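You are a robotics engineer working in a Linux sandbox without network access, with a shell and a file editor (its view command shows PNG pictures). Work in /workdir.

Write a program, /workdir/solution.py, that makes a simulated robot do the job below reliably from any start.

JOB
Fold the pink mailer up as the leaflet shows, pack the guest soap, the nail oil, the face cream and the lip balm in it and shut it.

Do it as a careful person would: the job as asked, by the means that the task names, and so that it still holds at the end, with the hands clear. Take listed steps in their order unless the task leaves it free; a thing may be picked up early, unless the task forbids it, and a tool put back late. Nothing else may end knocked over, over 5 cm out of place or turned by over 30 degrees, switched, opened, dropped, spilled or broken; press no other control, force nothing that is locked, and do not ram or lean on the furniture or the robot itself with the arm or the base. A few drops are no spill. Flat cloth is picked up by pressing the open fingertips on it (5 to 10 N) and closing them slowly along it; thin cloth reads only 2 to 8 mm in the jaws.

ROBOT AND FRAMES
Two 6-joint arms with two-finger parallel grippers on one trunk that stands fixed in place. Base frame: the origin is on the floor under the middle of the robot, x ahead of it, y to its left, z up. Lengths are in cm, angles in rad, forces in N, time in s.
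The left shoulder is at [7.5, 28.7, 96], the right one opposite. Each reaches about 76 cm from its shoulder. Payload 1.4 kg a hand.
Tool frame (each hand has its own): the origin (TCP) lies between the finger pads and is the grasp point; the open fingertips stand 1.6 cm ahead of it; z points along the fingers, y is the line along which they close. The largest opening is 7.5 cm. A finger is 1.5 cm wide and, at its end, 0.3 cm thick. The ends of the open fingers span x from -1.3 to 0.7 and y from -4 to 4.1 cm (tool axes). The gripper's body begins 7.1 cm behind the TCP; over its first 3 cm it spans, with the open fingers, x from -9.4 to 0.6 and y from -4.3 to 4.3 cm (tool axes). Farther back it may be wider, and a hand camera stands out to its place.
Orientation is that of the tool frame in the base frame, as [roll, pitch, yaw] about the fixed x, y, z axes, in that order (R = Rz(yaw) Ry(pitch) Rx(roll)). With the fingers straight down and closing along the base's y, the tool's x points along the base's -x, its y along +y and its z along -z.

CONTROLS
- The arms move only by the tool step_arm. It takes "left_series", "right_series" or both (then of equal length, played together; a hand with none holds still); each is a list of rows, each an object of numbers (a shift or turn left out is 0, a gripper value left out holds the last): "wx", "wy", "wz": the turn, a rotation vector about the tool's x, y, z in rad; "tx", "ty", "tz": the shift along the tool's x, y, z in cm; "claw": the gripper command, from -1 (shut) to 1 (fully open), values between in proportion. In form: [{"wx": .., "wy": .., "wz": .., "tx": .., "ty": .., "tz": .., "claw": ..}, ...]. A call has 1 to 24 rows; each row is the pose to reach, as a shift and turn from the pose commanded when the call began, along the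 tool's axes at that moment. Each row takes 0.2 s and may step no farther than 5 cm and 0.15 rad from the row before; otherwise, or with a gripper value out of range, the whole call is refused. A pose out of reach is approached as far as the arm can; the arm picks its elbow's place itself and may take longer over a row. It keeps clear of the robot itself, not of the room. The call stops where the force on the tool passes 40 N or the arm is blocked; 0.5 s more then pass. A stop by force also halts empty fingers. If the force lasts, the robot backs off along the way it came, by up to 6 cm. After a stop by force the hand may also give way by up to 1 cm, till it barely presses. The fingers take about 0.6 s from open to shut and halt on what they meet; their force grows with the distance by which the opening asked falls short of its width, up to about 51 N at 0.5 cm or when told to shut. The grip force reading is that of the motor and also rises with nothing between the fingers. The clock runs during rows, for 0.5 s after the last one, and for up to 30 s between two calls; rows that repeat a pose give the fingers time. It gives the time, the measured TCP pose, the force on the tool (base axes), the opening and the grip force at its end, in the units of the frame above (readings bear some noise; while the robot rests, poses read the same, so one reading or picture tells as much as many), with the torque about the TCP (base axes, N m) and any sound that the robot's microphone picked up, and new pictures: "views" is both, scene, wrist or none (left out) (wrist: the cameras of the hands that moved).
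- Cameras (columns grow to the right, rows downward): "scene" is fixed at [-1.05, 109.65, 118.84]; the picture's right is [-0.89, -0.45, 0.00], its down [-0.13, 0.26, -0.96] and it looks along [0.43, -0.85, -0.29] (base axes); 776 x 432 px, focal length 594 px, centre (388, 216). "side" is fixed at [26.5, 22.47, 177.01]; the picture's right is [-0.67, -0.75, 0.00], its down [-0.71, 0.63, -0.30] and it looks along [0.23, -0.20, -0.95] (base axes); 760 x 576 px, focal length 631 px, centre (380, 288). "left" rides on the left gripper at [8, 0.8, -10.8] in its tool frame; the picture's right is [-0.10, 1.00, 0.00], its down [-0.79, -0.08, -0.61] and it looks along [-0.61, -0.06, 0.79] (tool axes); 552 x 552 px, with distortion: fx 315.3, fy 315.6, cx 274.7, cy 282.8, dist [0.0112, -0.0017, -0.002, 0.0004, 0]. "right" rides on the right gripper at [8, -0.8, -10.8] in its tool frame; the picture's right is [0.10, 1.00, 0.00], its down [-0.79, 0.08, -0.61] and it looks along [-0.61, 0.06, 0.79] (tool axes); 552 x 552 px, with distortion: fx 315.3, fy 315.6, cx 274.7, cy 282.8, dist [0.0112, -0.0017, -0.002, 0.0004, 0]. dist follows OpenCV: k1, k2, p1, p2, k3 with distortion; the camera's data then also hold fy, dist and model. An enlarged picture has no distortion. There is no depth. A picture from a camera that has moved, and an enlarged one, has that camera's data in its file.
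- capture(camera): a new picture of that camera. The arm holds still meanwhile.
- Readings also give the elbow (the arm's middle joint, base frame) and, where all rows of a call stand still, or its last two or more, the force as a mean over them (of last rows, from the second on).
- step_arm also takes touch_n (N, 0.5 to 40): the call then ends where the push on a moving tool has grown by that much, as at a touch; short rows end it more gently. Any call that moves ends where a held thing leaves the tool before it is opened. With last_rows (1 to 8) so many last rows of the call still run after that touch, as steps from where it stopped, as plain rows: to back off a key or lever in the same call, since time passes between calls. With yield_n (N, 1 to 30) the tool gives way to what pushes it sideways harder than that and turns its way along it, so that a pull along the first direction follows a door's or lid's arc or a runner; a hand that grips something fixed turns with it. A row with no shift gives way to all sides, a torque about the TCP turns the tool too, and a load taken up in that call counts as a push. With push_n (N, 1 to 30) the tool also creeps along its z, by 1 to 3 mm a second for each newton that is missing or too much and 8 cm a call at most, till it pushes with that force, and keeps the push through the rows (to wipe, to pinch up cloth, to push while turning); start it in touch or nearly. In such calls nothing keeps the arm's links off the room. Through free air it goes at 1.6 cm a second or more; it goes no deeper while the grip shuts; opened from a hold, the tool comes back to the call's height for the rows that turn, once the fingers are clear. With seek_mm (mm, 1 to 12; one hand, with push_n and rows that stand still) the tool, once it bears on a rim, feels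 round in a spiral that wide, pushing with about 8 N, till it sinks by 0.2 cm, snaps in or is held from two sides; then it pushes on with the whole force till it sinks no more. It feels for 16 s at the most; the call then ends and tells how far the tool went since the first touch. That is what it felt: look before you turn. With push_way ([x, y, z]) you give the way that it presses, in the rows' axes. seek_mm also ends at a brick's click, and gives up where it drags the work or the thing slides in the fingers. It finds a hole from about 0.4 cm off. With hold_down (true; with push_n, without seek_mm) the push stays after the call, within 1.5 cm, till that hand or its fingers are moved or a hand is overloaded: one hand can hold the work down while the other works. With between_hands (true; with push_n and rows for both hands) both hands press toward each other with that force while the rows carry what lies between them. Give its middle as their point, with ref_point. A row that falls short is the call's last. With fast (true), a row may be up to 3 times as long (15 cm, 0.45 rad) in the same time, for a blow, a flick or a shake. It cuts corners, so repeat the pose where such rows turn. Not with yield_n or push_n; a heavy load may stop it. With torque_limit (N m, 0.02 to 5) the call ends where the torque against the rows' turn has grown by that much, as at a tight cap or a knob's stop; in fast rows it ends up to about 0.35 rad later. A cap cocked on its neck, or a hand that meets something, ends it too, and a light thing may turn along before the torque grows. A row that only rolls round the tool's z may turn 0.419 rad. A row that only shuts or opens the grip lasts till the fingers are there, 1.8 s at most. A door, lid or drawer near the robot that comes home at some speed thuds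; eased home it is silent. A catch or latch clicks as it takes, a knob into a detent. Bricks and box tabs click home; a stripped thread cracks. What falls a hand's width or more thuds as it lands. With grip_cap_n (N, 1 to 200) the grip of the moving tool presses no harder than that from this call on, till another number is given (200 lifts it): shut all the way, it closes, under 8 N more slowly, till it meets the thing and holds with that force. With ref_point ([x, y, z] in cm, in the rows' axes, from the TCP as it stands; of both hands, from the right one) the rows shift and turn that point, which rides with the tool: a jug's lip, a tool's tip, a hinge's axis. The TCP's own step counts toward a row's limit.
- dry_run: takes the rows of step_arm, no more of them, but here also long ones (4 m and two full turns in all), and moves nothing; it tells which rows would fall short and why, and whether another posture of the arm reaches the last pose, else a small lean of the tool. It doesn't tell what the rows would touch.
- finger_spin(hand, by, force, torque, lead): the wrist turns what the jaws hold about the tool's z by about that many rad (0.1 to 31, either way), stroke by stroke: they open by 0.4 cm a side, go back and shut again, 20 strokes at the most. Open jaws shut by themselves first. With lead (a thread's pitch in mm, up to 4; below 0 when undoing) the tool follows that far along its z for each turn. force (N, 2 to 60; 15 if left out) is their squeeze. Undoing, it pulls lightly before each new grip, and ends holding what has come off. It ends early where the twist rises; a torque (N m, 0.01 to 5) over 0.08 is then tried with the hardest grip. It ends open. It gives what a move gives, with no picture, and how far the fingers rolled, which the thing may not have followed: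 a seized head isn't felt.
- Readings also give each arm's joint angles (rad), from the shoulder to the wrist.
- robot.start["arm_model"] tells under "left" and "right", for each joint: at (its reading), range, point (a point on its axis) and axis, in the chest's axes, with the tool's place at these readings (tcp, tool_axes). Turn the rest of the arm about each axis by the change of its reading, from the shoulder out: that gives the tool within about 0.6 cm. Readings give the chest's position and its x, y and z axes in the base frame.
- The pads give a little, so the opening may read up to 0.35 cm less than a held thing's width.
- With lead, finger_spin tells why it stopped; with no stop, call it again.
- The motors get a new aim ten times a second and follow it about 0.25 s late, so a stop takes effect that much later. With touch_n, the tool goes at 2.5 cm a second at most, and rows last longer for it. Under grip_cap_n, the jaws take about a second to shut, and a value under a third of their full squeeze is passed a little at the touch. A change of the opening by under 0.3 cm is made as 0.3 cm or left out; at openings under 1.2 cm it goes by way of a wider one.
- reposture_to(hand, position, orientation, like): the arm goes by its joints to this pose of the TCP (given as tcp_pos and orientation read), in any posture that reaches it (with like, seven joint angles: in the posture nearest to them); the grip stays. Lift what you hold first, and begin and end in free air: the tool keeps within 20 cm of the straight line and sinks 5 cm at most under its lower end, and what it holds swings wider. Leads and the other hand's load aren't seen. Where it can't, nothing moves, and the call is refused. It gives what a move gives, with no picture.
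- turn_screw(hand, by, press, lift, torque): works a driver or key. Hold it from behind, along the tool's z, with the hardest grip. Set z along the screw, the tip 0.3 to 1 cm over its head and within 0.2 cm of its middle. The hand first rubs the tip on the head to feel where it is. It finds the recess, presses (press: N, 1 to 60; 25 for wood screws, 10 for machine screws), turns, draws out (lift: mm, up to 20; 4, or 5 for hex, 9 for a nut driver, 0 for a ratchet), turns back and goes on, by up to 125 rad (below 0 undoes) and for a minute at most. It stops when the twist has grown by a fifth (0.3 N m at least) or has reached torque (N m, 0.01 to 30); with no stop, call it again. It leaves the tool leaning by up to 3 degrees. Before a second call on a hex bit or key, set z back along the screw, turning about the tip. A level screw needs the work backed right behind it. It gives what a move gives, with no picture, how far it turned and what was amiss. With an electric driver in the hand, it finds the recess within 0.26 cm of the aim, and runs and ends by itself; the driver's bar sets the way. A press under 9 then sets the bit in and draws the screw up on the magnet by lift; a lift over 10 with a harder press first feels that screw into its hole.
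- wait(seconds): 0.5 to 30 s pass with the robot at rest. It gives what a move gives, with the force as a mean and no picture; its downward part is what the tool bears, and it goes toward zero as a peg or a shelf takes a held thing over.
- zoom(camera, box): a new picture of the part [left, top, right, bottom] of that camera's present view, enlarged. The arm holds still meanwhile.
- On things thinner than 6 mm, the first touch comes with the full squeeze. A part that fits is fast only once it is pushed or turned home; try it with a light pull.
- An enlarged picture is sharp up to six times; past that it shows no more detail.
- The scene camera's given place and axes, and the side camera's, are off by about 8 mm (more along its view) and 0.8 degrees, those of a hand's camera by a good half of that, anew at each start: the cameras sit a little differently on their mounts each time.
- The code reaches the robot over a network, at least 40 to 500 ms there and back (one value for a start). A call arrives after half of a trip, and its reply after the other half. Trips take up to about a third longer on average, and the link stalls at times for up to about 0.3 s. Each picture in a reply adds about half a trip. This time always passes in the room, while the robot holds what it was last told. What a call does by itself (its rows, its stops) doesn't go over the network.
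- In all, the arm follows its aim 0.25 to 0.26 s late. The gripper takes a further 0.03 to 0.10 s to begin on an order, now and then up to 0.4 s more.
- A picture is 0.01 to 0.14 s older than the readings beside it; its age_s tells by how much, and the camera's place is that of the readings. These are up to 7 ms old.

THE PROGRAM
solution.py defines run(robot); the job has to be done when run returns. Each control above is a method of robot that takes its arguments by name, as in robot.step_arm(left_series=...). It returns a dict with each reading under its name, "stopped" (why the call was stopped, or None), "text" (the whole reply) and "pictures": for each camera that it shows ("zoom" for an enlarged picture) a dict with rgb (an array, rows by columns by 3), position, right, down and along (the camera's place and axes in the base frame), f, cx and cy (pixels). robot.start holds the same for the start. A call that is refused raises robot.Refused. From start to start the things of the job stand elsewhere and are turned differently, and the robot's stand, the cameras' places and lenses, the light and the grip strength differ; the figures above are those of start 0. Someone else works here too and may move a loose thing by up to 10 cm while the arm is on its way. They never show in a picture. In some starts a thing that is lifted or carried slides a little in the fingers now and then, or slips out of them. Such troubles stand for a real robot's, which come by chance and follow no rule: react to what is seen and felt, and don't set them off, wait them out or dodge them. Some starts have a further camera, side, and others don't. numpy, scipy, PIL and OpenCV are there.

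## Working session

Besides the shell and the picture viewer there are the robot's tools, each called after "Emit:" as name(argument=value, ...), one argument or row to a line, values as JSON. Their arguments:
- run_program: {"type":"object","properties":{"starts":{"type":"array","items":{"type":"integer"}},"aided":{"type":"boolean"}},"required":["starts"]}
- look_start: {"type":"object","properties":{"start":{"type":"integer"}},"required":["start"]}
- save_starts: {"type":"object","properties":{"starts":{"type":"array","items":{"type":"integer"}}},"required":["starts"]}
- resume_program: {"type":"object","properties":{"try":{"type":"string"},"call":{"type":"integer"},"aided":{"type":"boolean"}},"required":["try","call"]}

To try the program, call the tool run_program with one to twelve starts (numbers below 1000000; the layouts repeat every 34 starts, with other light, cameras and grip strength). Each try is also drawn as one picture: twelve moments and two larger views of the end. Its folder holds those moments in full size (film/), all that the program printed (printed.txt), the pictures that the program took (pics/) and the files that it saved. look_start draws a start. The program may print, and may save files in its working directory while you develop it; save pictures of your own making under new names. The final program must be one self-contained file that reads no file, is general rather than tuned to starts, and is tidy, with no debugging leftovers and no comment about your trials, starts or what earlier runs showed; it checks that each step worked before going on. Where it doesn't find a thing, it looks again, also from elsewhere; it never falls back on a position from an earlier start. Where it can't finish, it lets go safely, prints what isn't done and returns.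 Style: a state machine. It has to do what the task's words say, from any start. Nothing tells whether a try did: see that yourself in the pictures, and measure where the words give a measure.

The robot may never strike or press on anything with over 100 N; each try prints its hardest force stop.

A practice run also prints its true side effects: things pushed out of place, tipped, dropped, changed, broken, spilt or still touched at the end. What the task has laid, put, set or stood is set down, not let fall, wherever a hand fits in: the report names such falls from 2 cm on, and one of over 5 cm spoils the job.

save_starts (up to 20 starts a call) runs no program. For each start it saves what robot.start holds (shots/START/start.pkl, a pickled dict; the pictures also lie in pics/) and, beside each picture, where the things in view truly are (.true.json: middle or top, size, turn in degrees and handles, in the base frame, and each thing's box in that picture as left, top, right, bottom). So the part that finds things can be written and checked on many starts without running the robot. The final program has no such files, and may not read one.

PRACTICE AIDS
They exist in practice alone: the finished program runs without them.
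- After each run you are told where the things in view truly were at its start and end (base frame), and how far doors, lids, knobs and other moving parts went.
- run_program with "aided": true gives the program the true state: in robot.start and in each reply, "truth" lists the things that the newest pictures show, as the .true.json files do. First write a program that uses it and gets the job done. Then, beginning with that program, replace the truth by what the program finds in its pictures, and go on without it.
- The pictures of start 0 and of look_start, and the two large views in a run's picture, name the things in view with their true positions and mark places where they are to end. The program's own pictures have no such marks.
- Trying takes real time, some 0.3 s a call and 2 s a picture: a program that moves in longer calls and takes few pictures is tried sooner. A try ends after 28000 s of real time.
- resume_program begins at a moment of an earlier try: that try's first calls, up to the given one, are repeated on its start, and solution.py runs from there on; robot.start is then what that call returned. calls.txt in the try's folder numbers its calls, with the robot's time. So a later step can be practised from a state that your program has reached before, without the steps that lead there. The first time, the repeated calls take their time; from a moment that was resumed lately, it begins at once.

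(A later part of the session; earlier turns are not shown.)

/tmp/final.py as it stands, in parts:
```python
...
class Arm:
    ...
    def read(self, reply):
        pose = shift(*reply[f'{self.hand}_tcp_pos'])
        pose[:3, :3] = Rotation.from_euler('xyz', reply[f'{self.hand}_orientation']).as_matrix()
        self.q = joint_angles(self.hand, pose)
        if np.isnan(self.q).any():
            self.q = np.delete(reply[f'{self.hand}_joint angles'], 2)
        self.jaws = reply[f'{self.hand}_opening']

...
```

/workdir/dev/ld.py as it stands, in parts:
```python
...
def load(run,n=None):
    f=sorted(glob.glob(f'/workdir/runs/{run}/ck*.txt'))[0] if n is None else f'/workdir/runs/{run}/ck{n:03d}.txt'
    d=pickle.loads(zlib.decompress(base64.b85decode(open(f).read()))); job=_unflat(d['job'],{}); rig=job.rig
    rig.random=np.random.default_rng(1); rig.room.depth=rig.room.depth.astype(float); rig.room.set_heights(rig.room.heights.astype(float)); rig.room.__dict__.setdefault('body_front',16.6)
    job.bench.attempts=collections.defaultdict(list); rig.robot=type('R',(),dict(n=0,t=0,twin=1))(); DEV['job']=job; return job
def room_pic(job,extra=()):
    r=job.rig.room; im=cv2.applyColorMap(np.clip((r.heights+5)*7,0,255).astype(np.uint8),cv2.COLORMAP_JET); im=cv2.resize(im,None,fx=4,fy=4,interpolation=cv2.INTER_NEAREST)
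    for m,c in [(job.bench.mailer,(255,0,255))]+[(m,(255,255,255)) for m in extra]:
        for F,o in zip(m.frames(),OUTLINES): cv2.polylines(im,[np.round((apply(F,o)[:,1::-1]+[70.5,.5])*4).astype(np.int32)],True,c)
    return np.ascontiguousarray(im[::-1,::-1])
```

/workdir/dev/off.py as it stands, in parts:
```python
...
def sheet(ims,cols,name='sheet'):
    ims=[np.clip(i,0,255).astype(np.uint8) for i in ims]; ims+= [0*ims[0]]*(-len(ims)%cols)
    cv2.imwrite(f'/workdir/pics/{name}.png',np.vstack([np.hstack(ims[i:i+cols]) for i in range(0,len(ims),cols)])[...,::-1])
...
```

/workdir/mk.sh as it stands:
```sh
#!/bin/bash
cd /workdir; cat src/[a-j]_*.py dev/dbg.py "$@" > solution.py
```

View /workdir/runs/083_start824416/film.png

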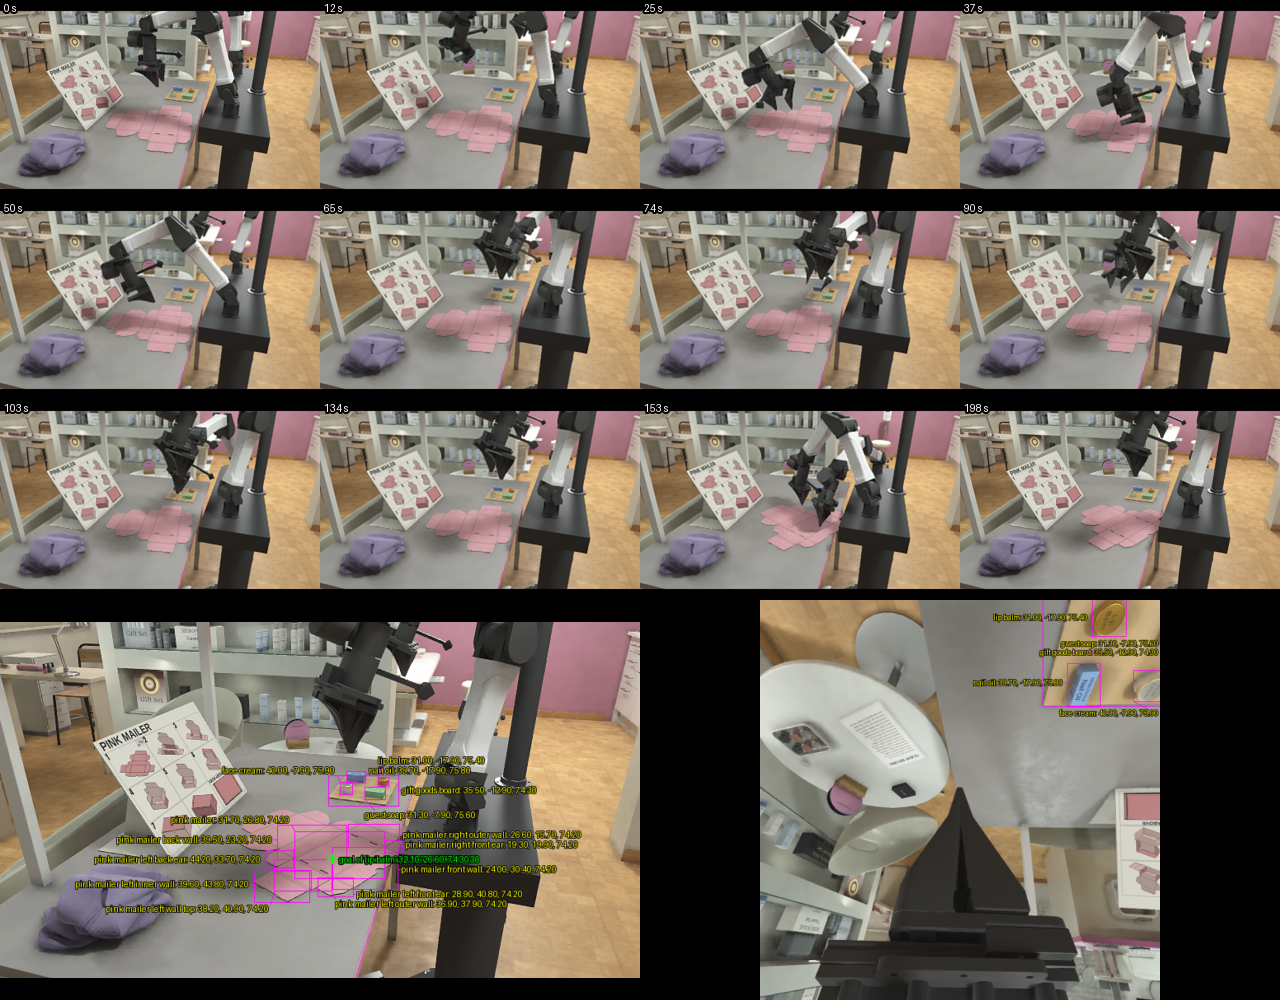

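View /workdir/runs/083_start726532/film.png

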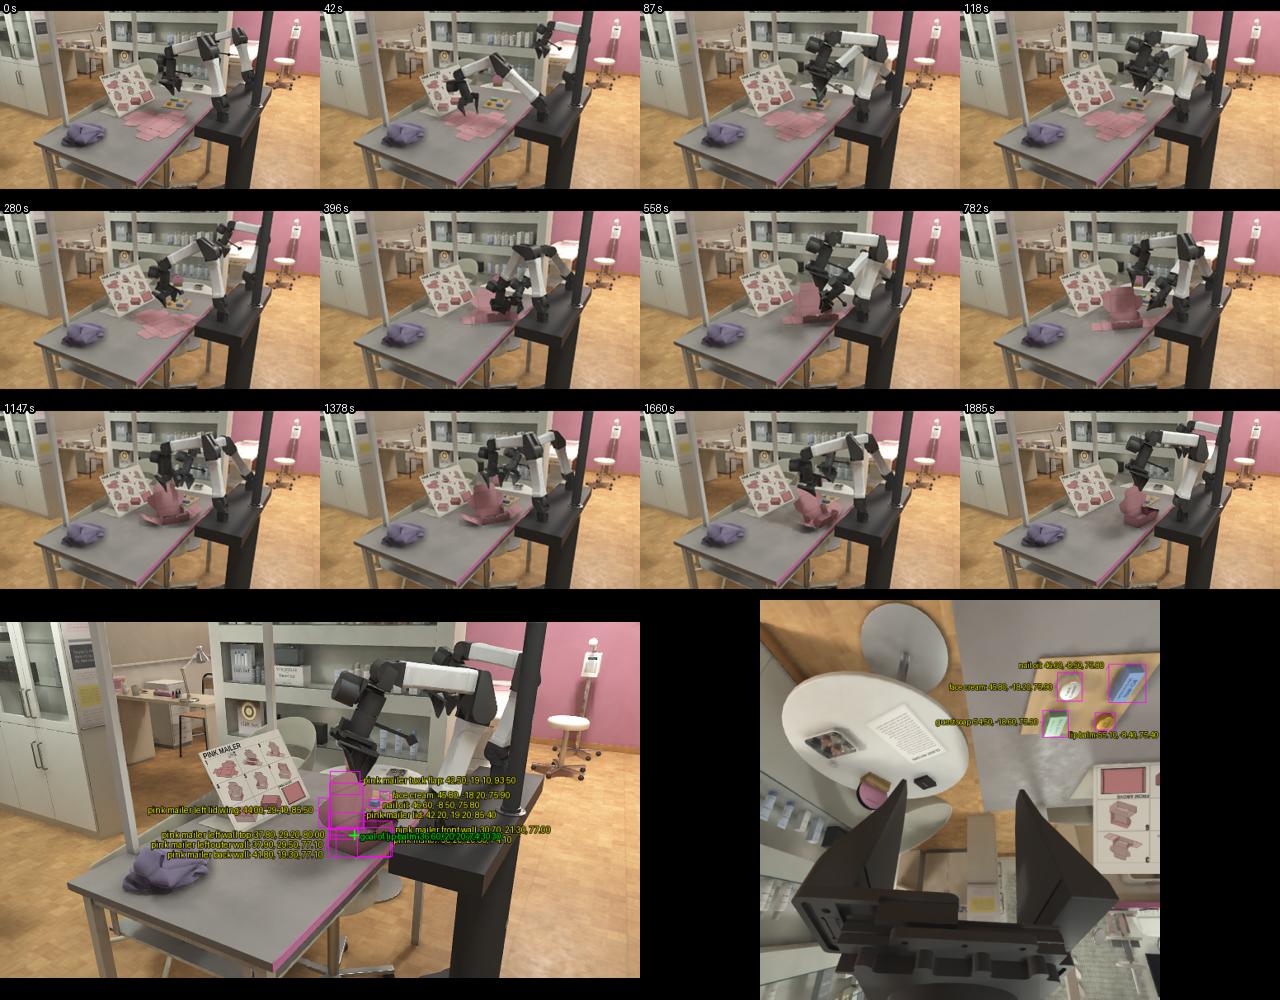

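```bash
cd /workdir; cat dev/x.py | head -80; tail -22 runs/083_start824416/calls.txt | tr '\n' ';'
```

```text
import traceback, time, base64, zlib, io
WATCH=0; STOP=None
def fixed_truth(rig,at,size=60):
    r=rig.robot; return sum((zoom(r,c,at,size).get('truth') or [] for c in ['scene']),[])
def tip_force(a):
    M=np.array([yielding(a.hand,a.q,e) for e in np.eye(3)]).T; w=1/np.array([.3,.6,.5,.4,.4,.4])
    return np.linalg.lstsq(np.r_[M*w[:,None],.0005*np.eye(3)],np.r_[(a.aim-a.q)*w,0,0,0],rcond=None)[0]
_OWN=('Job','Rig','Arm','ArmModel','WhiteBalance','Room','Bench','Packer','Good','Mailer')
def _flat(o,memo):
    if type(o).__name__ in _OWN:
        if id(o) in memo: return ('@ref',id(o))
        memo[id(o)]=1; return ('@obj',id(o),type(o).__name__,{k:_flat(v.astype(np.float16) if k in('depth','heights') else v,memo) for k,v in o.__dict__.items() if k not in('robot','reply','near','random','attempts','last_stroke')})
    if type(o) is dict: return {k:_flat(v,memo) for k,v in o.items()}
    if type(o) is list: return [_flat(v,memo) for v in o]
    return o
def _unflat(o,memo):
    if type(o) is tuple and len(o) and isinstance(o[0],str) and o[0]=='@ref': return memo[o[1]]
    if type(o) is tuple and len(o) and isinstance(o[0],str) and o[0]=='@obj':
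        c=globals()[o[2]]; x=memo[o[1]]=c.__new__(c); x.__dict__.update(_unflat(o[3],memo)); return x
    if type(o) is dict: return {k:_unflat(v,memo) for k,v in o.items()}
    if type(o) is list: return [_unflat(v,memo) for v in o]
    return o
def checkpoint(job):
    r=job.rig.robot
    if not Spy.twin: open(f'ck{r.n:03d}.txt','w').write(base64.b85encode(zlib.compress(pickle.dumps(dict(job=_flat(job,{}),n=r.n,state=DEV['state'],off=DEV['off'])))).decode())
def restore(robot,txts):
    ds=[pickle.loads(zlib.decompress(base64.b85decode(t))) for t in txts[:1 if Spy.twin else 99]]; js=[_unflat(d['job'],{}) for d in ds]
    d,job=min(zip(ds,js),key=lambda e:sum(np.abs(a.q-np.delete(robot.start[h+'_joint angles'],2)).sum() for h,a in e[1].rig.arms.items()))
    rig=job.rig; rig.robot=Spy(robot); rig.robot.n=d['n']; rig.random=np.random.default_rng(1); rig.reply=robot.start; rig.room.depth=rig.room.depth.astype(float); rig.room.set_heights(rig.room.heights.astype(float))
    for a in rig.arms.values(): a.read(robot.start)
    job.bench.attempts=collections.defaultdict(list); [job.__dict__.setdefault(k,v) for k,v in dict(mends=collections.Counter(),pinches=collections.Counter(),latched=set(),last_stroke={}).items()]; rig.room.__dict__.setdefault('body_front',16.6)
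    DEV.update(job=job,state=d['state'],off=d['off']); return job
DEV=dict(job=None,state='survey',off=np.eye(4),truths=[],p0=None)
def wrap_method(cls,name):
    def deco(f):
        old=getattr(cls,name); g=lambda s,*a,**k: f(old,s,*a,**k); g.__name__=name; setattr(cls,name,g)
    return deco
def own_place(T):
    p=true_place(T)
    if p is None: return None
    P=DEV['off']@on_table(p); return np.array([*P[:2,3],np.arctan2(P[1,0],P[0,0])])
def dplace(a,b): return None if b is None else np.r_[a[:2]-b[:2],wrap(a[2]-b[2])]
@wrap_method(Rig,'view')
def _(old,s,*a):
    v=old(s,*a); DEV['truths'].append(s.robot.truth or []); DEV['views']=DEV.get('views',[])[-1:]+[v]; return v
@wrap_method(Bench,'look')
def _(old,b):
    exp,seen,loose=b.mailer,b.seen,list(b.loose); DEV['truths']=[]; t=time.process_time(); r=b.rig.robot
    try: old(b)
    finally:
        T=sum(DEV['truths'][-2:],[]); A=true_angles(T); m=b.mailer
        if not Spy.twin: pickle.dump(dict(exp=exp.__dict__,seen=seen.__dict__,found=m.__dict__,loose=loose,fixed=b.fixed,A=A,p=own_place(T)),open(f'look{r.n:03d}.pkl','wb'))
        log(f'  LOOK {r.n} {r.t:.0f}s n{len(DEV["truths"])} sh{shown_share(m,DEV["views"]):.2f} cpu{time.process_time()-t:.0f}',pp(m.place),m.lying[:4]*(m.lying!='base'),brief({k:m[k] for k in NAMES if k not in b.fixed}),'\n       err',pp(dplace(m.place,own_place(T))),brief({k:m[k]-A[k] for k in A}))
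    checkpoint(DEV['job'])
@wrap_method(Bench,'confirm')
def _(old,b,hand):
    m=b.mailer
    try: old(b,hand)
    finally:
        v=DEV['views'][-1:]; f=relocated(m,v); log(f'     confirm {b.rig.robot.n} {hand[0]}',pp(dplace(f.place,m.place)),f'agree {agreement(m,v,4):.0f}>{agreement(f,v,4):.0f} sh{shown_share(f,v):.2f}','true',pp(dplace(m.place,own_place(DEV['truths'][-1]))))
@wrap_method(Bench,'make')
def _(old,b,st,p): log(plan_text(st,p),'call',b.rig.robot.n); old(b,st,p)
@wrap_method(Bench,'perform')
def _(old,b,design,*a): log('--',design.__name__,*a); old(b,design,*a)
@wrap_method(Bench,'pull')
def _(old,b): log('    pull call',b.rig.robot.n); r=old(b); log('       ->',r and pp(b.mailer.place)); return r
for _n in ('carry','drag'):
    @wrap_method(Bench,_n)
    def _(old,b,goals):
        log('   ',old.__name__,'to',pp(goals[0]),'call',b.rig.robot.n); r=old(b,goals); log('       ->',r and pp(b.mailer.place)); return r
@wrap_method(Bench,'follow')
def _(old,b,hand,poses,openings,forces=np.zeros((1,3))):
    old(b,hand,poses,openings,forces); r=b.rig.robot; a=b.rig.arms[hand]; tip=tip_of(poses[-1]); R=b.mailer.pose[:3,:3]; extra=''
    if WATCH and DEV['state'] in WATCH: T=zoom(r,'scene',(tip+b.mailer.pose[:3,3]+[0,0,4])/2 if DEV['state']!='pack_goods' else tip,44).get('truth'); extra=pp(own_place(T))+' '+brief({k:v for k,v in true_angles(T).items() if k not in b.fixed})
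    log('      .',r.n,hand[0],'err',np.round((tip_of(a.pose)-tip)@R,1),'F',np.round(tip_force(a)@R,1),'jaw',round(a.jaws,2),extra)
def good_text(g,T):
    t=[t for t in T if t['name']==g.name]
    if g.pose is None: return f'{g.name} ?'
    s=f'{g.name} {np.round(g.pose[:3,3],1)} yaw {np.arctan2(g.pose[1,0],g.pose[0,0])/DEG:.0f}'
46 90.4 s capture;47 95.6 s step_arm;48 95.6 s capture;49 99.4 s step_arm;50 99.5 s capture;51 103.4 s step_arm;52 103.5 s capture;53 107.2 s step_arm;54 107.3 s capture;55 111.0 s step_arm;56 111.1 s capture;57 133.8 s step_arm;58 137.8 s step_arm;59 143.3 s step_arm;60 144.4 s step_arm;61 144.5 s capture;62 150.0 s step_arm;63 152.6 s step_arm;64 188.1 s step_arm;65 190.3 s step_arm;66 195.9 s step_arm;67 197.6 s step_arm;
```

```bash
cd /workdir && ./mk.sh dev/x.py
```

```text
(no output)
```

Emit:
run_program(
  starts=[824416,726532,826518,886020],
  aided=true,
)

```text
start 824416: the program ran to its end; ended at 148 s after 62 calls; force stops 0; side effects: none; picture: runs/084_start824416/film.png
truly, at the start (base frame, cm): pink mailer middle [33.6, 25.7, 74.1], turned -81.0 degrees; guest soap middle [31.3, -7.9, 75.6], turned 0.0 degrees; pink mailer inside top [34.0, 25.8, 74.3], turned -81.0 degrees; nail oil middle [39.7, -17.9, 75.8], turned 0.0 degrees; face cream middle [40.0, -7.9, 75.9], turned 0.0 degrees; lip balm middle [31.0, -17.9, 75.4], turned 0.0 degrees; pink mailer back wall middle [42.1, 27.1, 74.1], turned to -0.0 degrees (shut 90.0, open 0.0); pink mailer right back ear middle [43.7, 15.7, 74.1], turned to 0.0 degrees (shut 90.0, open 0.0); pink mailer right outer wall middle [35.5, 13.6, 74.1], turned to -0.0 degrees (shut 90.0, open 0.0); pink mailer front wall middle [25.2, 24.4, 74.1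], turned to 0.0 degrees (shut 90.0, open 0.0); pink mailer left back ear middle [40.1, 38.4, 74.1], turned to 0.0 degrees (shut 90.0, open 0.0); pink mailer lid middle [50.3, 28.4, 74.1], turned to -0.0 degrees (shut 90.0, open 0.0); pink mailer left outer wall middle [31.7, 37.8, 74.1], turned to -0.0 degrees (shut 90.0, open 0.0); pink mailer right wall top middle [36.1, 10.4, 74.1], turned to 0.0 degrees (shut 90.0, open 0.0); pink mailer right front ear middle [27.1, 13.0, 74.1], turned to -0.0 degrees (shut 90.0, open 0.0); pink mailer right lid wing middle [52.1, 18.2, 74.1], turned to 0.0 degrees (shut 90.0, open 0.0)
truly, at the end (base frame, cm): pink mailer middle [36.1, 26.1, 74.2], turned -112.0 degrees; guest soap middle [31.3, -7.9, 75.6], turned 0.0 degrees; pink mailer inside top [36.5, 25.9, 74.3], turned -112.0 degrees; nail oil middle [39.7, -17.9, 75.8], turned 0.0 degrees; face cream middle [40.0, -7.9, 75.9], turned 0.0 degrees; lip balm middle [31.0, -17.9, 75.4], turned 0.0 degrees; pink mailer front wall middle [28.2, 29.3, 74.2], turned to 0.0 degrees (shut 90.0, open 0.0); pink mailer right lid wing middle [48.0, 10.1, 74.2], turned to 0.0 degrees (shut 90.0, open 0.0); pink mailer lid middle [51.8, 19.7, 74.1], turned to 0.0 degrees (shut 90.0, open 0.0); pink mailer right back ear middle [39.6, 12.3, 74.2], turned to 0.0 degrees (shut 90.0, open 0.0); pink mailer back wall middle [44.1, 22.9, 74.2], turned to -0.0 degrees (shut 90.0, open 0.0); pink mailer right front ear middle [24.0, 18.6, 74.2], turned to 0.0 degrees (shut 90.0, open 0.0); pink mailer left front ear middle [32.7, 39.9, 74.2], turned to 0.0 degrees (shut 90.0, open 0.0); pink mailer tuck flap middle [59.2, 16.7, 74.2], turned to 0.0 degrees (shut 90.0, open 0.0); pink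 mailer right outer wall middle [31.5, 14.8, 74.2], turned to 0.0 degrees (shut 90.0, open 0.0); pink mailer left outer wall middle [40.8, 37.4, 74.2], turned to 0.0 degrees (shut 90.0, open 0.0)
truly, parts that move: pink mailer back wall turns from 90 (shut) to 0 (open) degrees: -0 at the start, -0 to -0 on the way, -0 at the end; pink mailer right back ear turns from 90 (shut) to 0 (open) degrees: 0 at the start, 0 to 0 on the way, 0 at the end; pink mailer right outer wall turns from 90 (shut) to 0 (open) degrees: -0 at the start, -0 to -0 on the way, 0 at the end; pink mailer front wall turns from 90 (shut) to 0 (open) degrees: 0 at the start, 0 to 0 on the way, 0 at the end; pink mailer left back ear turns from 90 (shut) to 0 (open) degrees: 0 at the start, 0 to 0 on the way, 0 at the end; pink mailer lid turns from 90 (shut) to 0 (open) degrees: -0 at the start, -0 to -0 on the way, 0 at the end; pink mailer left outer wall turns from 90 (shut) to 0 (open) degrees: -0 at the start, -0 to -0 on the way, 0 at the end; pink mailer right wall top turns from 90 (shut) to 0 (open) degrees: 0 at the start, 0 to 0 on the way, 0 at the end
le(image, self.pixel[:, None] + offsets[:, None] * self.normal[:, None], outside)
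  File "solution.py", line 408, in sample
    return read.reshape(pixels.shape[:-1] + image.shape[2:])
                                            ^^^^^^^^^^^
AttributeError: 'NoneType' object has no attribute 'shape'

start 726532: the program ran to its end; ended at 2073 s after 681 calls; force stops 0; side effects: none; picture: runs/084_start726532/film.png
truly, at the start (base frame, cm): pink mailer middle [43.1, 31.2, 74.1], turned -92.0 degrees; guest soap middle [56.4, -8.6, 75.6], turned -173.0 degrees; pink mailer inside top [43.5, 31.1, 74.3], turned -92.0 degrees; nail oil middle [46.8, 0.2, 75.8], turned -173.0 degrees; face cream middle [47.8, -9.7, 75.9], turned -173.0 degrees; lip balm middle [55.4, 1.3, 75.4], turned -173.0 degrees; pink mailer right front ear middle [34.3, 20.0, 74.1], turned to -0.0 degrees (shut 90.0, open 0.0); pink mailer right outer wall middle [42.7, 18.9, 74.1], turned to -0.0 degrees (shut 90.0, open 0.0); pink mailer front wall middle [34.6, 31.5, 74.1], turned to 0.0 degrees (shut 90.0, open 0.0); pink mailer right wall top middle [42.5, 15.7, 74.1], turned to 0.0 degrees (shut 90.0, open 0.0); pink mailer right inner wall middle [42.4, 12.5, 74.1], turned to 0.0 degrees (shut 90.0, open 0.0); pink mailer right back ear middle [51.1, 19.3, 74.1], turned to 0.0 degrees (shut 90.0, open 0.0); pink mailer back wall middle [51.7, 30.8, 74.1], turned to -0.0 degrees (shut 90.0, open 0.0); pink mailer left front ear middle [35.2, 43.0, 74.1], turned to -0.0 degrees (shut 90.0, open 0.0); pink mailer left outer wall middle [43.6, 43.4, 74.1], turned to -0.0 degrees (shut 90.0, open 0.0); pink mailer right lid wing middle [59.8, 20.2, 74.1], turned to 0.0 degrees (shut 90.0, open 0.0)
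truly, at the end (base frame, cm): pink mailer middle [40.2, 19.0, 74.1], turned -41.0 degrees; guest soap middle [41.1, 20.5, 75.3], turned -43.0 degrees; nail oil middle [38.9, 17.6, 75.5], turned 140.0 degrees; face cream middle [45.1, 16.1, 75.6], turned -161.0 degrees; lip balm middle [36.9, 23.3, 75.1], turned 175.0 degrees; pink mailer left wall top middle [33.4, 25.0, 80.0], turned to 87.7 degrees (shut 90.0, open 0.0); pink mailer left back ear middle [35.5, 27.3, 76.9], turned to 89.5 degrees (shut 90.0, open 0.0); pink mailer left outer wall middle [33.2, 25.2, 77.1], turned to 89.5 degrees (shut 90.0, open 0.0); pink mailer left lid wing middle [34.0, 24.5, 77.6], turned to 88.9 degrees (shut 90.0, open 0.0); pink mailer left inner wall middle [33.7, 24.7, 77.1], turned to 91.6 degrees (shut 90.0, open 0.0); pink mailer left front ear middle [31.3, 22.6, 77.0], turned to 89.5 degrees (shut 90.0, open 0.0); pink mailer lid middle [40.2, 19.1, 79.7], turned to 91.2 degrees (shut 90.0, open 0.0); pink mailer back wall middle [43.9, 23.2, 77.1], turned to 91.3 degrees (shut 90.0, open 0.0); pink mailer tuck flap middle [36.7, 15.0, 76.9], turned to 88.4 degrees (shut 90.0, open 0.0); pink mailer front wall middle [36.5, 14.7, 77.0], turned to 89.2 degrees (shut 90.0, open 0.0)
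truly, parts that move: pink mailer right front ear turns from 90 (shut) to 0 (open) degrees: -0 at the start, -0.3 to 145.4 on the way, 89.5 at the end; pink mailer right outer wall turns from 90 (shut) to 0 (open) degrees: -0 at the start, -0.9 to 90.4 on the way, 89.5 at the end; pink mailer front wall turns from 90 (shut) to 0 (open) degrees: 0 at the start, -2 to 132.4 on the way, 89.2 at the end; pink mailer right wall top turns from 90 (shut) to 0 (open) degrees: 0 at the start, -0.2 to 99.3 on the way, 92.8 at the end; pink mailer right inner wall turns from 90 (shut) to 0 (open) degrees: 0 at the start, -0.1 to 111 on the way, 86.5 at the end; pink mailer right back ear turns from 90 (shut) to 0 (open) degrees: 0 at the start, -3.8 to 145.1 on the way, 89.5 at the end; pink mailer back wall turns from 90 (shut) to 0 (open) degrees: -0 at the start, -0 to 137.2 on the way, 91.3 at the end; pink mailer left front ear turns from 90 (shut) to 0 (open) degrees: -0 at the start, -0 to 147.2 on the way, 89.5 at the end
The mailer is folded, packed and shut.

start 826518: the program ran to its end; ended at 1784 s after 627 calls; force stops 0; side effects: none; picture: runs/084_start826518/film.png
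truly, at the start (base frame, cm): pink mailer middle [42.7, 6.5, 74.1], turned -107.0 degrees; guest soap middle [44.8, -35.4, 75.6], turned -140.0 degrees; pink mailer inside top [43.0, 6.4, 74.3], turned -107.0 degrees; nail oil middle [31.9, -33.1, 75.8], turned -140.0 degrees; face cream middle [38.1, -41.0, 75.9], turned -140.0 degrees; lip balm middle [38.6, -27.5, 75.4], turned -140.0 degrees; pink mailer right front ear middle [31.2, -1.9, 74.1], turned to -0.0 degrees (shut 90.0, open 0.0); pink mailer right outer wall middle [39.0, -5.2, 74.1], turned to -0.0 degrees (shut 90.0, open 0.0); pink mailer front wall middle [34.5, 9.1, 74.1], turned to 0.0 degrees (shut 90.0, open 0.0); pink mailer right wall top middle [38.0, -8.2, 74.1], turned to 0.0 degrees (shut 90.0, open 0.0); pink mailer right inner wall middle [37.1, -11.3, 74.1], turned to 0.0 degrees (shut 90.0, open 0.0); pink mailer right back ear middle [47.2, -6.9, 74.1], turned to 0.0 degrees (shut 90.0, open 0.0); pink mailer left front ear middle [38.1, 20.0, 74.1], turned to -0.0 degrees (shut 90.0, open 0.0); pink mailer back wall middle [50.8, 4.0, 74.1], turned to -0.0 degrees (shut 90.0, open 0.0); pink mailer left outer wall middle [46.3, 18.2, 74.1], turned to -0.0 degrees (shut 90.0, open 0.0); pink mailer right lid wing middle [55.8, -8.4, 74.1], turned to 0.0 degrees (shut 90.0, open 0.0)
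truly, at the end (base frame, cm): pink mailer middle [39.9, -0.9, 74.1], turned -47.0 degrees; guest soap middle [41.8, 0.5, 75.3], turned -48.0 degrees; pink mailer inside top [40.1, -0.6, 74.3], turned -47.0 degrees; nail oil middle [38.8, -2.1, 75.5], turned -47.0 degrees; face cream middle [44.7, -3.9, 75.6], turned -6.0 degrees; lip balm middle [36.9, 4.0, 75.1], turned -14.0 degrees; gift goods board middle [38.4, -34.2, 74.3], turned -140.0 degrees; pink mailer right front ear middle [43.7, -9.6, 76.9], turned to 89.5 degrees (shut 90.0, open 0.0); pink mailer right wall top middle [46.0, -7.5, 79.9], turned to 93.5 degrees (shut 90.0, open 0.0); pink mailer front wall middle [35.7, -4.8, 77.0], turned to 89.4 degrees (shut 90.0, open 0.0); pink mailer tuck flap middle [35.9, -4.6, 76.9], turned to 88.1 degrees (shut 90.0, open 0.0); pink mailer right lid wing middle [45.5, -6.9, 77.6], turned to 88.9 degrees (shut 90.0, open 0.0); pink mailer right outer wall middle [46.2, -7.7, 77.1], turned to 89.5 degrees (shut 90.0, open 0.0); pink mailer right inner wall middle [45.8, -7.2, 77.1], turned to 85.8 degrees (shut 90.0, open 0.0)
truly, parts that move: pink mailer right front ear turns from 90 (shut) to 0 (open) degrees: -0 at the start, -0.7 to 143.9 on the way, 89.5 at the end; pink mailer right outer wall turns from 90 (shut) to 0 (open) degrees: -0 at the start, -0 to 90.5 on the way, 89.5 at the end; pink mailer front wall turns from 90 (shut) to 0 (open) degrees: 0 at the start, -1.5 to 134.6 on the way, 89.4 at the end; pink mailer right wall top turns from 90 (shut) to 0 (open) degrees: 0 at the start, 0 to 98.1 on the way, 93.5 at the end; pink mailer right inner wall turns from 90 (shut) to 0 (open) degrees: 0 at the start, -0.1 to 119.7 on the way,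 85.8 at the end; pink mailer right back ear turns from 90 (shut) to 0 (open) degrees: 0 at the start, -1.4 to 141.4 on the way, 89.5 at the end; pink mailer left front ear turns from 90 (shut) to 0 (open) degrees: -0 at the start, -0.7 to 140.6 on the way, 89.5 at the end; pink mailer back wall turns from 90 (shut) to 0 (open) degrees: -0 at the start, -0 to 91.3 on the way, 91 at the end
The mailer is folded, packed and shut.

start 886020: the program ran to its end; ended at 1646 s after 545 calls; force stops 0; side effects: none; picture: runs/084_start886020/film.png
truly, at the start (base frame, cm): pink mailer middle [45.2, 18.6, 74.2], turned -46.0 degrees; guest soap middle [31.6, -21.1, 75.6], turned 80.0 degrees; pink mailer inside top [45.5, 18.9, 74.3], turned -46.0 degrees; nail oil middle [42.9, -14.5, 75.8], turned 80.0 degrees; face cream middle [33.1, -12.6, 75.9], turned 80.0 degrees; lip balm middle [41.4, -23.1, 75.4], turned 80.0 degrees; pink mailer front wall middle [39.1, 12.7, 74.2], turned to 0.0 degrees (shut 90.0, open 0.0); pink mailer left front ear middle [31.2, 21.0, 74.2], turned to 0.0 degrees (shut 90.0, open 0.0); gift goods board middle [37.2, -17.8, 74.3], turned 80.0 degrees; pink mailer right front ear middle [47.1, 4.5, 74.2], turned to -0.0 degrees (shut 90.0, open 0.0); pink mailer left outer wall middle [36.7, 27.4, 74.2], turned to 0.0 degrees (shut 90.0, open 0.0); pink mailer left wall top middle [34.4, 29.7, 74.2], turned to 0.0 degrees (shut 90.0, open 0.0); pink mailer right outer wall middle [53.7, 9.8, 74.2], turned to -0.0 degrees (shut 90.0, open 0.0); pink mailer left inner wall middle [32.2, 32.0, 74.2], turned to 0.0 degrees (shut 90.0, open 0.0); pink mailer right wall top middle [56.0, 7.5, 74.2], turned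 to 0.0 degrees (shut 90.0, open 0.0); pink mailer back wall middle [51.4, 24.6, 74.2], turned to 0.3 degrees (shut 90.0, open 0.0)
truly, at the end (base frame, cm): pink mailer middle [34.5, 5.6, 74.1], turned -54.0 degrees; guest soap middle [36.2, 6.2, 75.3], turned 121.0 degrees; nail oil middle [32.8, 4.6, 75.5], turned 127.0 degrees; face cream middle [38.0, 1.9, 75.6], turned 141.0 degrees; lip balm middle [32.2, 10.9, 75.1], turned -126.0 degrees; gift goods board middle [37.2, -17.8, 74.3], turned 80.0 degrees; pink mailer left wall top middle [29.2, 12.9, 79.9], turned to 93.5 degrees (shut 90.0, open 0.0); pink mailer right wall top middle [39.8, -1.7, 79.9], turned to 93.7 degrees (shut 90.0, open 0.0); pink mailer right front ear middle [37.2, -3.6, 76.9], turned to 89.5 degrees (shut 90.0, open 0.0); pink mailer left back ear middle [31.7, 14.7, 76.9], turned to 89.5 degrees (shut 90.0, open 0.0)
truly, parts that move: pink mailer front wall turns from 90 (shut) to 0 (open) degrees: 0 at the start, -1.8 to 135 on the way, 89.4 at the end; pink mailer left front ear turns from 90 (shut) to 0 (open) degrees: 0 at the start, -1.4 to 144.3 on the way, 89.5 at the end; pink mailer right front ear turns from 90 (shut) to 0 (open) degrees: -0 at the start, -1.4 to 148.8 on the way, 89.5 at the end; pink mailer left outer wall turns from 90 (shut) to 0 (open) degrees: 0 at the start, 0 to 90.4 on the way, 89.5 at the end; pink mailer left wall top turns from 90 (shut) to 0 (open) degrees: 0 at the start, 0 to 98 on the way, 93.5 at the end; pink mailer right outer wall turns from 90 (shut) to 0 (open) degrees: -0 at the start, -0.1 to 90.4 on the way, 89.5 at the end; pink mailer left inner wall turns from 90 (shut) to 0 (open) degrees: 0 at the start, 0 to 114.9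 on the way, 85.8 at the end; pink mailer right wall top turns from 90 (shut) to 0 (open) degrees: 0 at the start, 0 to 99.4 on the way, 93.7 at the end
The mailer is folded, packed and shut.
```

```bash
cd /workdir; python dev/sum.py 084 824416 | cut -c1-200; tail -32 runs/084_start824416/log.txt | cut -c1-170; python dev/sum.py 084 726532 | cut -c1-150; cat > /tmp/g.py <<'E'
exec(open('/workdir/dev/ld.py').read())
cv2.imwrite('pics/room.png',np.hstack([room_pic(load(r)) for r in ('084_start824416','084_start726532')]))
E
timeout 200 python /tmp/g.py
```

```text
== 084_start824416
SURVEY 55 true (33.60 25.70 9.2) (33.60 25.70 9.2) est (32.82 25.22 8.6) views 21 / 24 spots 0 edge 20.2 board [ 39. -12.  74.]
turning_page drag AttributeError: 'NoneType' object has no attribute
  File "solution.py", line 2847, in <lambda>
    old=getattr(cls,name); g=lambda s,*a,**k: f(old,s,*a,**k); g.__name__=name; setattr(cls,name,g)
                                              ~^^^^^^^^^^^^^^
  File "solution.py", line 2875, in _
    def _(old,b,design,*a): log('--',design.__name__,*a); old(b,design,*a)
                                                          ~~~^^^^^^^^^^^^^
  File "solution.py", line 2305, in perform
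    plan = self.prepare(stroke, least - 0.3 * len(stroke.sequels))
  File "solution.py", line 2296, in prepare
    if self.move(goals):
       ~~~~~~~~~^^^^^^^
  File "solution.py", line 2285, in move
    self.look()
    ~~~~~~~~~^^
  File "solution.py", line 2847, in <lambda>
    old=getattr(cls,name); g=lambda s,*a,**k: f(old,s,*a,**k); g.__name__=name; setattr(cls,name,g)
                                              ~^^^^^^^^^^^^^^
  File "solution.py", line 2864, in _
    log(f'  LOOK {r.n} {r.t:.0f}s n{len(DEV["truths"])} sh{shown_share(m,DEV["views"]):.2f} cpu{time.process_time()-t:.0f}',pp(m.place),m.lying[:4]*(m.lying!='base'),brie
                                                           ~~~~~~~~~~~^^^^^^^^^^^^^^^^
  File "solution.py", line 684, in shown_share
    support = np.concatenate([Edges(mailer, view).support(view, slack) for view in views])
                              ~~~~~~~~~~~~~~~~~~~~~~~~~~~^^^^^^^^^^^^^
  File "solution.py", line 539, in support
    colours = self.profiles(view.smooth, np.arange(-slack - 1.0, slack + 2))
  File "solution.py", line 531, in profiles
    return sample(image, self.pixel[:, None] + offsets[:, None] * self.normal[:, None], outside)
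  File "solution.py", line 408, in sample
    return read.reshape(pixels.shape[:-1] + image.shape[2:])
                                            ^^^^^^^^^^^
AttributeError: 'NoneType' object has no attribute 'shape'

== 084_start726532
SURVEY 57 true (43.14 31.16 -2.2) (43.14 31.19 -2.2) est (43.41 31.50 -2.0) views 20 / 23 spots 0 edge 28.2 board [51. -3. 74.]
turning_page drag > 68  (38 33 -24) 
drag > 78  (37 33 -29) 
[l-0.50 @78] T:84 left lost card; > 89  (43 28 -27) back=17
turning_page [l-0.47 @89] > 106  back=36 front=62
front [l-0.21 @106] > 122  front=79
back [l-0.69 @122] > 141  back=80
ear l front ear [l-0.22 @141] > 154  front=74 lfe=89
ear l back ear carry > 167  (32 21 -0) 
carry > 178  (34 21 -5) 
[l-1.06 @178] > 193  lbe=82
ear r front ear carry {199 ] left hand out of reach, : ro} T:199 a move was cut short: out of reach; > 210 n4 (29 25 -2) front=64 back=70
ear r front ear carry! drag > 221  (35 32 18) 
[r-0.65 @221] > 235  front=69 lfe=91 rfe=87
ear r back ear carry > 246  (34 35 6) 
[r-1.05 @246] > 262  rbe=87
tilting l carry > 273  (38 31 17) 
[l-0.33 @273] > 286  lo=30
tilting r [l-0.06 @286] > 299  ro=29
rolls r T:299 hands cannot get at mailer; > 303  lid=-3
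rolls r T:303 hands cannot get at mailer; > 307  lid=0 lt=3
rolls r T:307 hands cannot get at mailer; > 311  
rolls r T:311 hands cannot get at mailer; > 315  
rolls l carry > 328  (37 23 2) 
[l-2.97 @328] <click, click> > 372  front=87 back=88 lo=52 lt=37 rbe=90 ro=90 li=68 rt=93 ri=86 ERR rt+12
ridge r carry > 383  (40 22 -17) front=90 tuck=3 rw=5 ERR rt+12 ri-12
[r-0.08 @383] > 398  tuck=0 lt=41 rw=0 ERR lt+6 li-6 rfe-5
ridge l [l-0.54 @398] > 416  lt=46 rbe=64
roll l [l-1.09 @416] > 435  lo=89 lt=93 li=86 ERR lt+17 rfe-5 rbe-25
ridge l [l-0.29 @435] <click, click> > 450  lid=-3 ERR rbe-26
pack guest soap locate take packed pack nail oil locate carry > 483  (37 19 31)  ERR lt+5 li-5
pack nail oil locate take packed pack face cream locate take packed pack lip balm locate take packed tuck carry > 545  (37 20 4)  ERR lt+5
[r-0.56 @545] > 562  tuck=58 ERR lt+5
wing l [l-0.92 @562] > 583  lw=89 ERR lt+5 li-6
wing r [r-1.03 @583] T:596 right lost card; > 602  rw=16 ERR lt+5
wing r carry > 613  (37 19 23)  ERR lt+5
[r-0.70 @613] > 633  rw=86 ERR lt+5
shutting carry > 644  (41 19 49) tuck=58 ERR lt+5
[l-0.31 @644] > 659  tuck=102 lid=82 ERR lid-9 lt+5 li-6 rw-5
lid [l0.00 @659] > 669  lw=106 rw=104 ERR lid-11 tuck+15 lt+5 lw+17 rw+15
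lid [l0.00 @669] > 679  lw=112 ERR lid-9 tuck+14 lt+5 li-6 lw+23
END 681 2072.9 clicks 4 cpu 734 {'left': array([0.
```

View /workdir/pics/room.png

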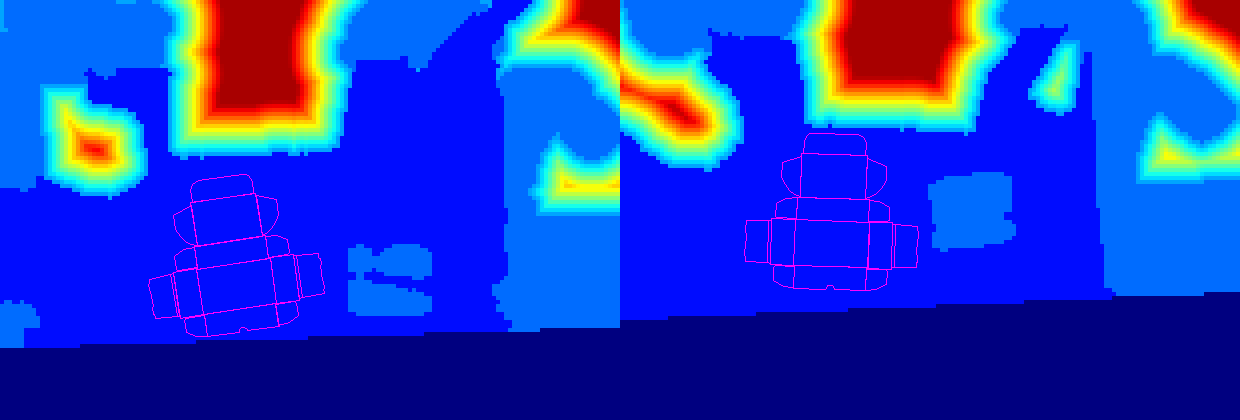

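```bash
cd /workdir && grep -n "^def sample" -A10 src/c_vision.py; grep -v "^ \{2,4\}\(File\|old\|~\|def\|plan\|if\|self\|log\|sup\|col\|ret\|\^\)" runs/084_start824416/log.txt | grep -v "~~" | cut -c1-200 | head -24; awk '$1>52 {printf "%s:%d:%s ", $1,$2,substr($4,1,1)}' runs/083_start726532/calls.txt | cut -c1-3300; echo; ls runs/083_start726532/pics | grep png | awk -F_ '$1>55' | sed 's/.png//;s/_left/l/;s/_right/r/' | tr '\n' ' '
```

```text
17:def sample(image, pixels, outside=0.0):
18-    """Reads an image between its pixels."""
19-    if pixels.size == 0:
20-        return np.zeros(pixels.shape[:-1] + image.shape[2:], np.float32)
21-    chart = pixels.reshape(len(pixels), -1, 2).astype(np.float32)
22-    read = cv2.remap(np.asarray(image, np.float32), chart, None, cv2.INTER_LINEAR, borderValue=[outside] * 3)
23-    return read.reshape(pixels.shape[:-1] + image.shape[2:])
24-
25-
26-def tints(rgb):
27-    """Red against green, blue against green, and brightness."""
SURVEY 55 true (33.60 25.70 9.2) (33.60 25.70 9.2) est (32.82 25.22 8.6) views 21 / 24 spots 0 edge 20.2 board [ 39. -12.  74.]
-- turning_page
    drag to (35.56 25.52 -49.6) call 55
     confirm 60 l (0.15 -0.07 0.2) agree 1771>1779 sh0.99 true (-0.00 -0.00 0.0)
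       -> (35.56 25.52 -49.6)
Traceback (most recent call last):
<run_path>.Trouble: the right arm finds no free way

During handling of the above exception, another exception occurred:

Traceback (most recent call last):
AttributeError: 'NoneType' object has no attribute 'shape'
53:115:s 54:118:s 55:118:c 56:121:s 57:121:c 58:154:s 59:159:s 60:164:s 61:166:s 62:166:c 63:171:s 64:172:s 65:192:s 66:193:s 67:197:s 68:197:c 69:197:c 70:228:s 71:232:s 72:237:s 73:238:s 74:238:c 75:243:s 76:246:s 77:250:s 78:250:c 79:250:c 80:280:s 81:282:s 82:288:s 83:289:s 84:289:c 85:294:s 86:299:s 87:302:s 88:305:s 89:305:c 90:306:c 91:314:s 92:314:c 93:317:s 94:319:s 95:324:s 96:326:s 97:328:w 98:333:s 99:336:s 100:338:s 101:343:w 102:346:s 103:349:s 104:354:s 105:357:s 106:363:w 107:368:s 108:371:s 109:375:s 110:375:c 111:375:c 112:384:s 113:385:c 114:387:s 115:391:s 116:393:s 117:394:s 118:395:s 119:396:s 120:397:s 121:417:w 122:420:s 123:422:s 124:425:s 125:427:s 126:427:c 127:427:c 128:434:s 129:434:c 130:437:s 131:440:s 132:443:s 133:444:s 134:446:s 135:448:s 136:449:s 137:450:s 138:452:s 139:472:w 140:476:s 141:479:s 142:484:s 143:485:s 144:489:s 145:489:c 146:489:c 147:498:s 148:503:s 149:503:c 150:506:s 151:509:s 152:515:s 153:517:s 154:527:w 155:531:s 156:534:s 157:537:s 158:539:s 159:539:c 160:540:c 161:555:s 162:558:s 163:558:c 164:561:s 165:564:s 166:566:s 167:568:s 168:572:s 169:575:s 170:575:c 171:575:c 172:584:s 173:584:c 174:587:s 175:589:s 176:595:s 177:597:s 178:607:w 179:610:s 180:613:s 181:615:s 182:618:s 183:618:c 184:618:c 185:631:s 186:635:s 187:635:c 188:638:s 189:642:s 190:644:s 191:646:s 192:649:s 193:654:s 194:655:s 195:655:c 196:655:c 197:666:s 198:666:s 199:669:s 200:669:c 201:672:s 202:677:s 203:682:s 204:685:s 205:695:w 206:698:s 207:701:s 208:703:s 209:705:s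 210:705:c 211:705:c 212:719:s 213:722:s 214:722:c 215:725:s 216:729:s 217:730:s 218:732:s 219:734:s 220:740:s 221:740:c 222:740:c 223:750:s 224:750:c 225:753:s 226:755:s 227:761:s 228:763:s 229:773:w 230:776:s 231:779:s 232:782:s 233:787:s 234:789:s 235:790:c 236:790:c 237:797:s 238:797:c 239:801:s 240:804:s 241:809:w 242:812:s 243:814:s 244:817:s 245:818:s 246:818:c 247:819:c 248:828:s 249:830:s 250:830:c 251:833:s 252:835:s 253:837:s 254:838:s 255:840:s 256:846:s 257:846:c 258:846:c 259:855:s 260:857:s 261:857:c 262:860:s 263:864:s 264:869:w 265:873:s 266:875:s 267:879:s 268:883:s 269:883:c 270:883:c 271:915:s 272:916:s 273:916:c 274:916:c 275:948:s 276:950:s 277:950:c 278:950:c 279:981:s 280:983:s 281:983:c 282:983:c 283:1014:s 284:1016:s 285:1016:c 286:1016:c 287:1048:s 288:1049:s 289:1049:c 290:1049:c 291:1080:s 292:1082:s 293:1082:c 294:1082:c 295:1113:s 296:1115:s 297:1115:c 298:1115:c 299:1147:s 300:1148:s 301:1148:c 302:1148:c 303:1180:s 304:1182:s 305:1182:c 306:1182:c 307:1213:s 308:1215:s 309:1215:c 310:1215:c 311:1246:s 312:1248:s 313:1248:c 314:1248:c 315:1279:s 316:1280:s 317:1281:c 318:1281:c 319:1312:s 320:1313:s 321:1313:c 322:1313:c 323:1345:s 324:1346:s 325:1346:c 326:1346:c 327:1378:s 328:1379:s 329:1379:c 330:1379:c 331:1407:s 332:1412:s 333:1412:c 334:1415:s 335:1418:s 336:1419:s 337:1421:s 338:1425:s 339:1429:s 340:1429:c 341:1429:c 342:1460:s 343:1462:s 344:1462:c 345:1462:c 346:1493:s 347:1494:s 348:1494:c 349:1495:c 350:1526:s 351:1528:s 352:1528:c 353:1528:c 354:1559:s 355:1561:s 356:1561:c 357:1561:c 358:1592:s 359:1594:s 360:1594:c 361:1594:c 362:1626:s 363:1627:s 364:1627:c 365:1628:c 366:1659:s 367:1661:s 368:1661:c 369:1661:c 370:1693:s 371:1694:s 372:1694:c 373:1694:c 374:1726:s 375:1728:s 376:1728:c 377:1728:c 37

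057r 060r 062r 064r 067r 071r 073r 080l 087l 088r 094l 099l 100r 106l 112l 113r 116r 137l 138r 140r 155l 156r 158l 176l 177r 181r 192l 193r 197r 204l 205r 207r 218l 219r 223l 231l 232r 237l 248l 249r 252l 260l 261r 263l 275l 276r 278l 286l 287r 291l 298l 299r 302l 311l 312r 315l 316r 320l 321r 324l 325r 329l 330r 333l 334r 338l 339r 342l 343r 347l 348r 351l 352r 356l 357r 360l 361r 365l 366r 369l 370r 373l 374r 378l 379r 382l 389l 390r 394l 395r 398l 399r 402l 403r 407l 408r 411l 412r 415l 416r 420l 421r 424l 425r 428l 429r 432l 477l 478r 
```

```bash
cd /workdir && python - <<'E'
import cv2,numpy as np,glob
ims=[]
for n in '071_right 073_right 087_left 088_right 099_left 100_right 112_left 113_right'.split():
    im=cv2.resize(cv2.imread(f'runs/083_start726532/pics/{n}.png'),(380,380),interpolation=cv2.INTER_AREA); cv2.putText(im,n,(3,14),0,.5,(0,255,255),1); ims.append(im)
cv2.imwrite('pics/sheet.png',np.vstack([np.hstack(ims[0::2]),np.hstack(ims[1::2])]))
E
grep -h -A4 "drag to" runs/0[678]*/log.txt | grep -E "^\s+->|LOOK" | sed -E 's/LOOK [0-9]+ [0-9]+s n[0-9]+ sh[0-9.]+ cpu[0-9]+//' | awk '{printf "%s", ($1=="->"? "\n":"") substr($0,1,34)}' | grep -v False | tail -32; grep -n "bare\|wood" src/c_vision.py
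```

```text
       -> (41.25 25.69 -50.4)   (37.17 26.95 -17.2)   
       -> (33.54 3.85 35.8)   (34.92 5.65 36.9)   
       -> (40.01 7.23 101.7)   (41.12 10.19 100.1)   
       -> (37.10 18.17 -27.2)   (38.01 17.41 -15.7)   
       -> (38.34 13.67 -20.4)   (38.14 14.60 -18.1)   
       -> (34.63 13.27 -32.7)   (36.67 13.48 -21.6)   
       -> (39.66 27.06 -29.2)   (40.48 26.87 -20.5)   
       -> (46.06 20.48 -37.8)   (43.77 23.22 -27.8)   
       -> (38.93 19.72 -22.2)   (40.90 19.90 -12.8)   
       -> (38.01 13.12 4.9)   (40.10 14.58 4.5)  back=8 
       -> (37.18 13.22 -13.6)   (38.03 13.45 -12.0)   
       -> (33.29 8.61 33.5)   (32.98 9.33 23.3)   
       -> (37.11 9.79 110.4)   (29.97 15.47 75.7)   
       -> (41.91 11.23 106.9)   (37.52 11.50 95.8)   
       -> (36.25 3.90 35.7)   (37.07 6.20 33.0)   
       -> (39.24 3.70 88.6)   (40.17 5.90 72.0)   
       -> (46.29 7.63 99.6)   (46.43 9.84 90.1)   
       -> (37.83 17.11 -30.8)   (39.72 18.04 -16.2)   
       -> (43.50 11.34 -20.7)   (45.73 11.96 -10.6)   
       -> (43.49 7.23 -33.1)   (44.38 7.97 -27.2)   
       -> (40.61 9.06 -24.6)   (43.08 8.97 -28.3)  back=15 
       -> (46.79 27.65 -33.9)   (52.97 29.63 9.5)   
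       -> (47.32 26.32 -44.6)   (50.81 22.95 -5.3)   
       -> (49.54 32.43 -83.0)   (53.90 22.00 -19.7)   
       -> (46.00 30.09 -81.6)   (54.60 18.45 -25.9)   
       -> (47.14 26.27 -42.0)   (50.70 23.84 -32.0)   
       -> (46.03 29.49 -82.2)   (51.15 20.83 -39.3)   
       -> (35.83 34.64 -37.5)   (37.99 32.52 -23.9)   
       -> (35.54 33.16 -33.6)   (36.64 32.68 -28.7)   
       -> (35.52 34.14 20.3)   (35.03 31.58 18.4)  front=64 ba
       -> (35.56 25.52 -49.6)
       -> (39.50 16.96 -15.5)   (39.13 15.46 7.6)   
65:        self.wood = (red > 0.06) & (blue < -0.17) & (light > 60)
68:        self.bare = opened((np.abs(red) < 0.09) & (np.abs(blue) < 0.11) & even & ~self.hidden, 2)
164:            bare = 1 - pink - 3 * self.profiles(view.hidden, offsets, 1.0)
166:            step = sum(pink[:, 4 - k:n - 4 - k] + bare[:, 4 + k:n - 4 + k] for k in range(1, 5)) / 8
```

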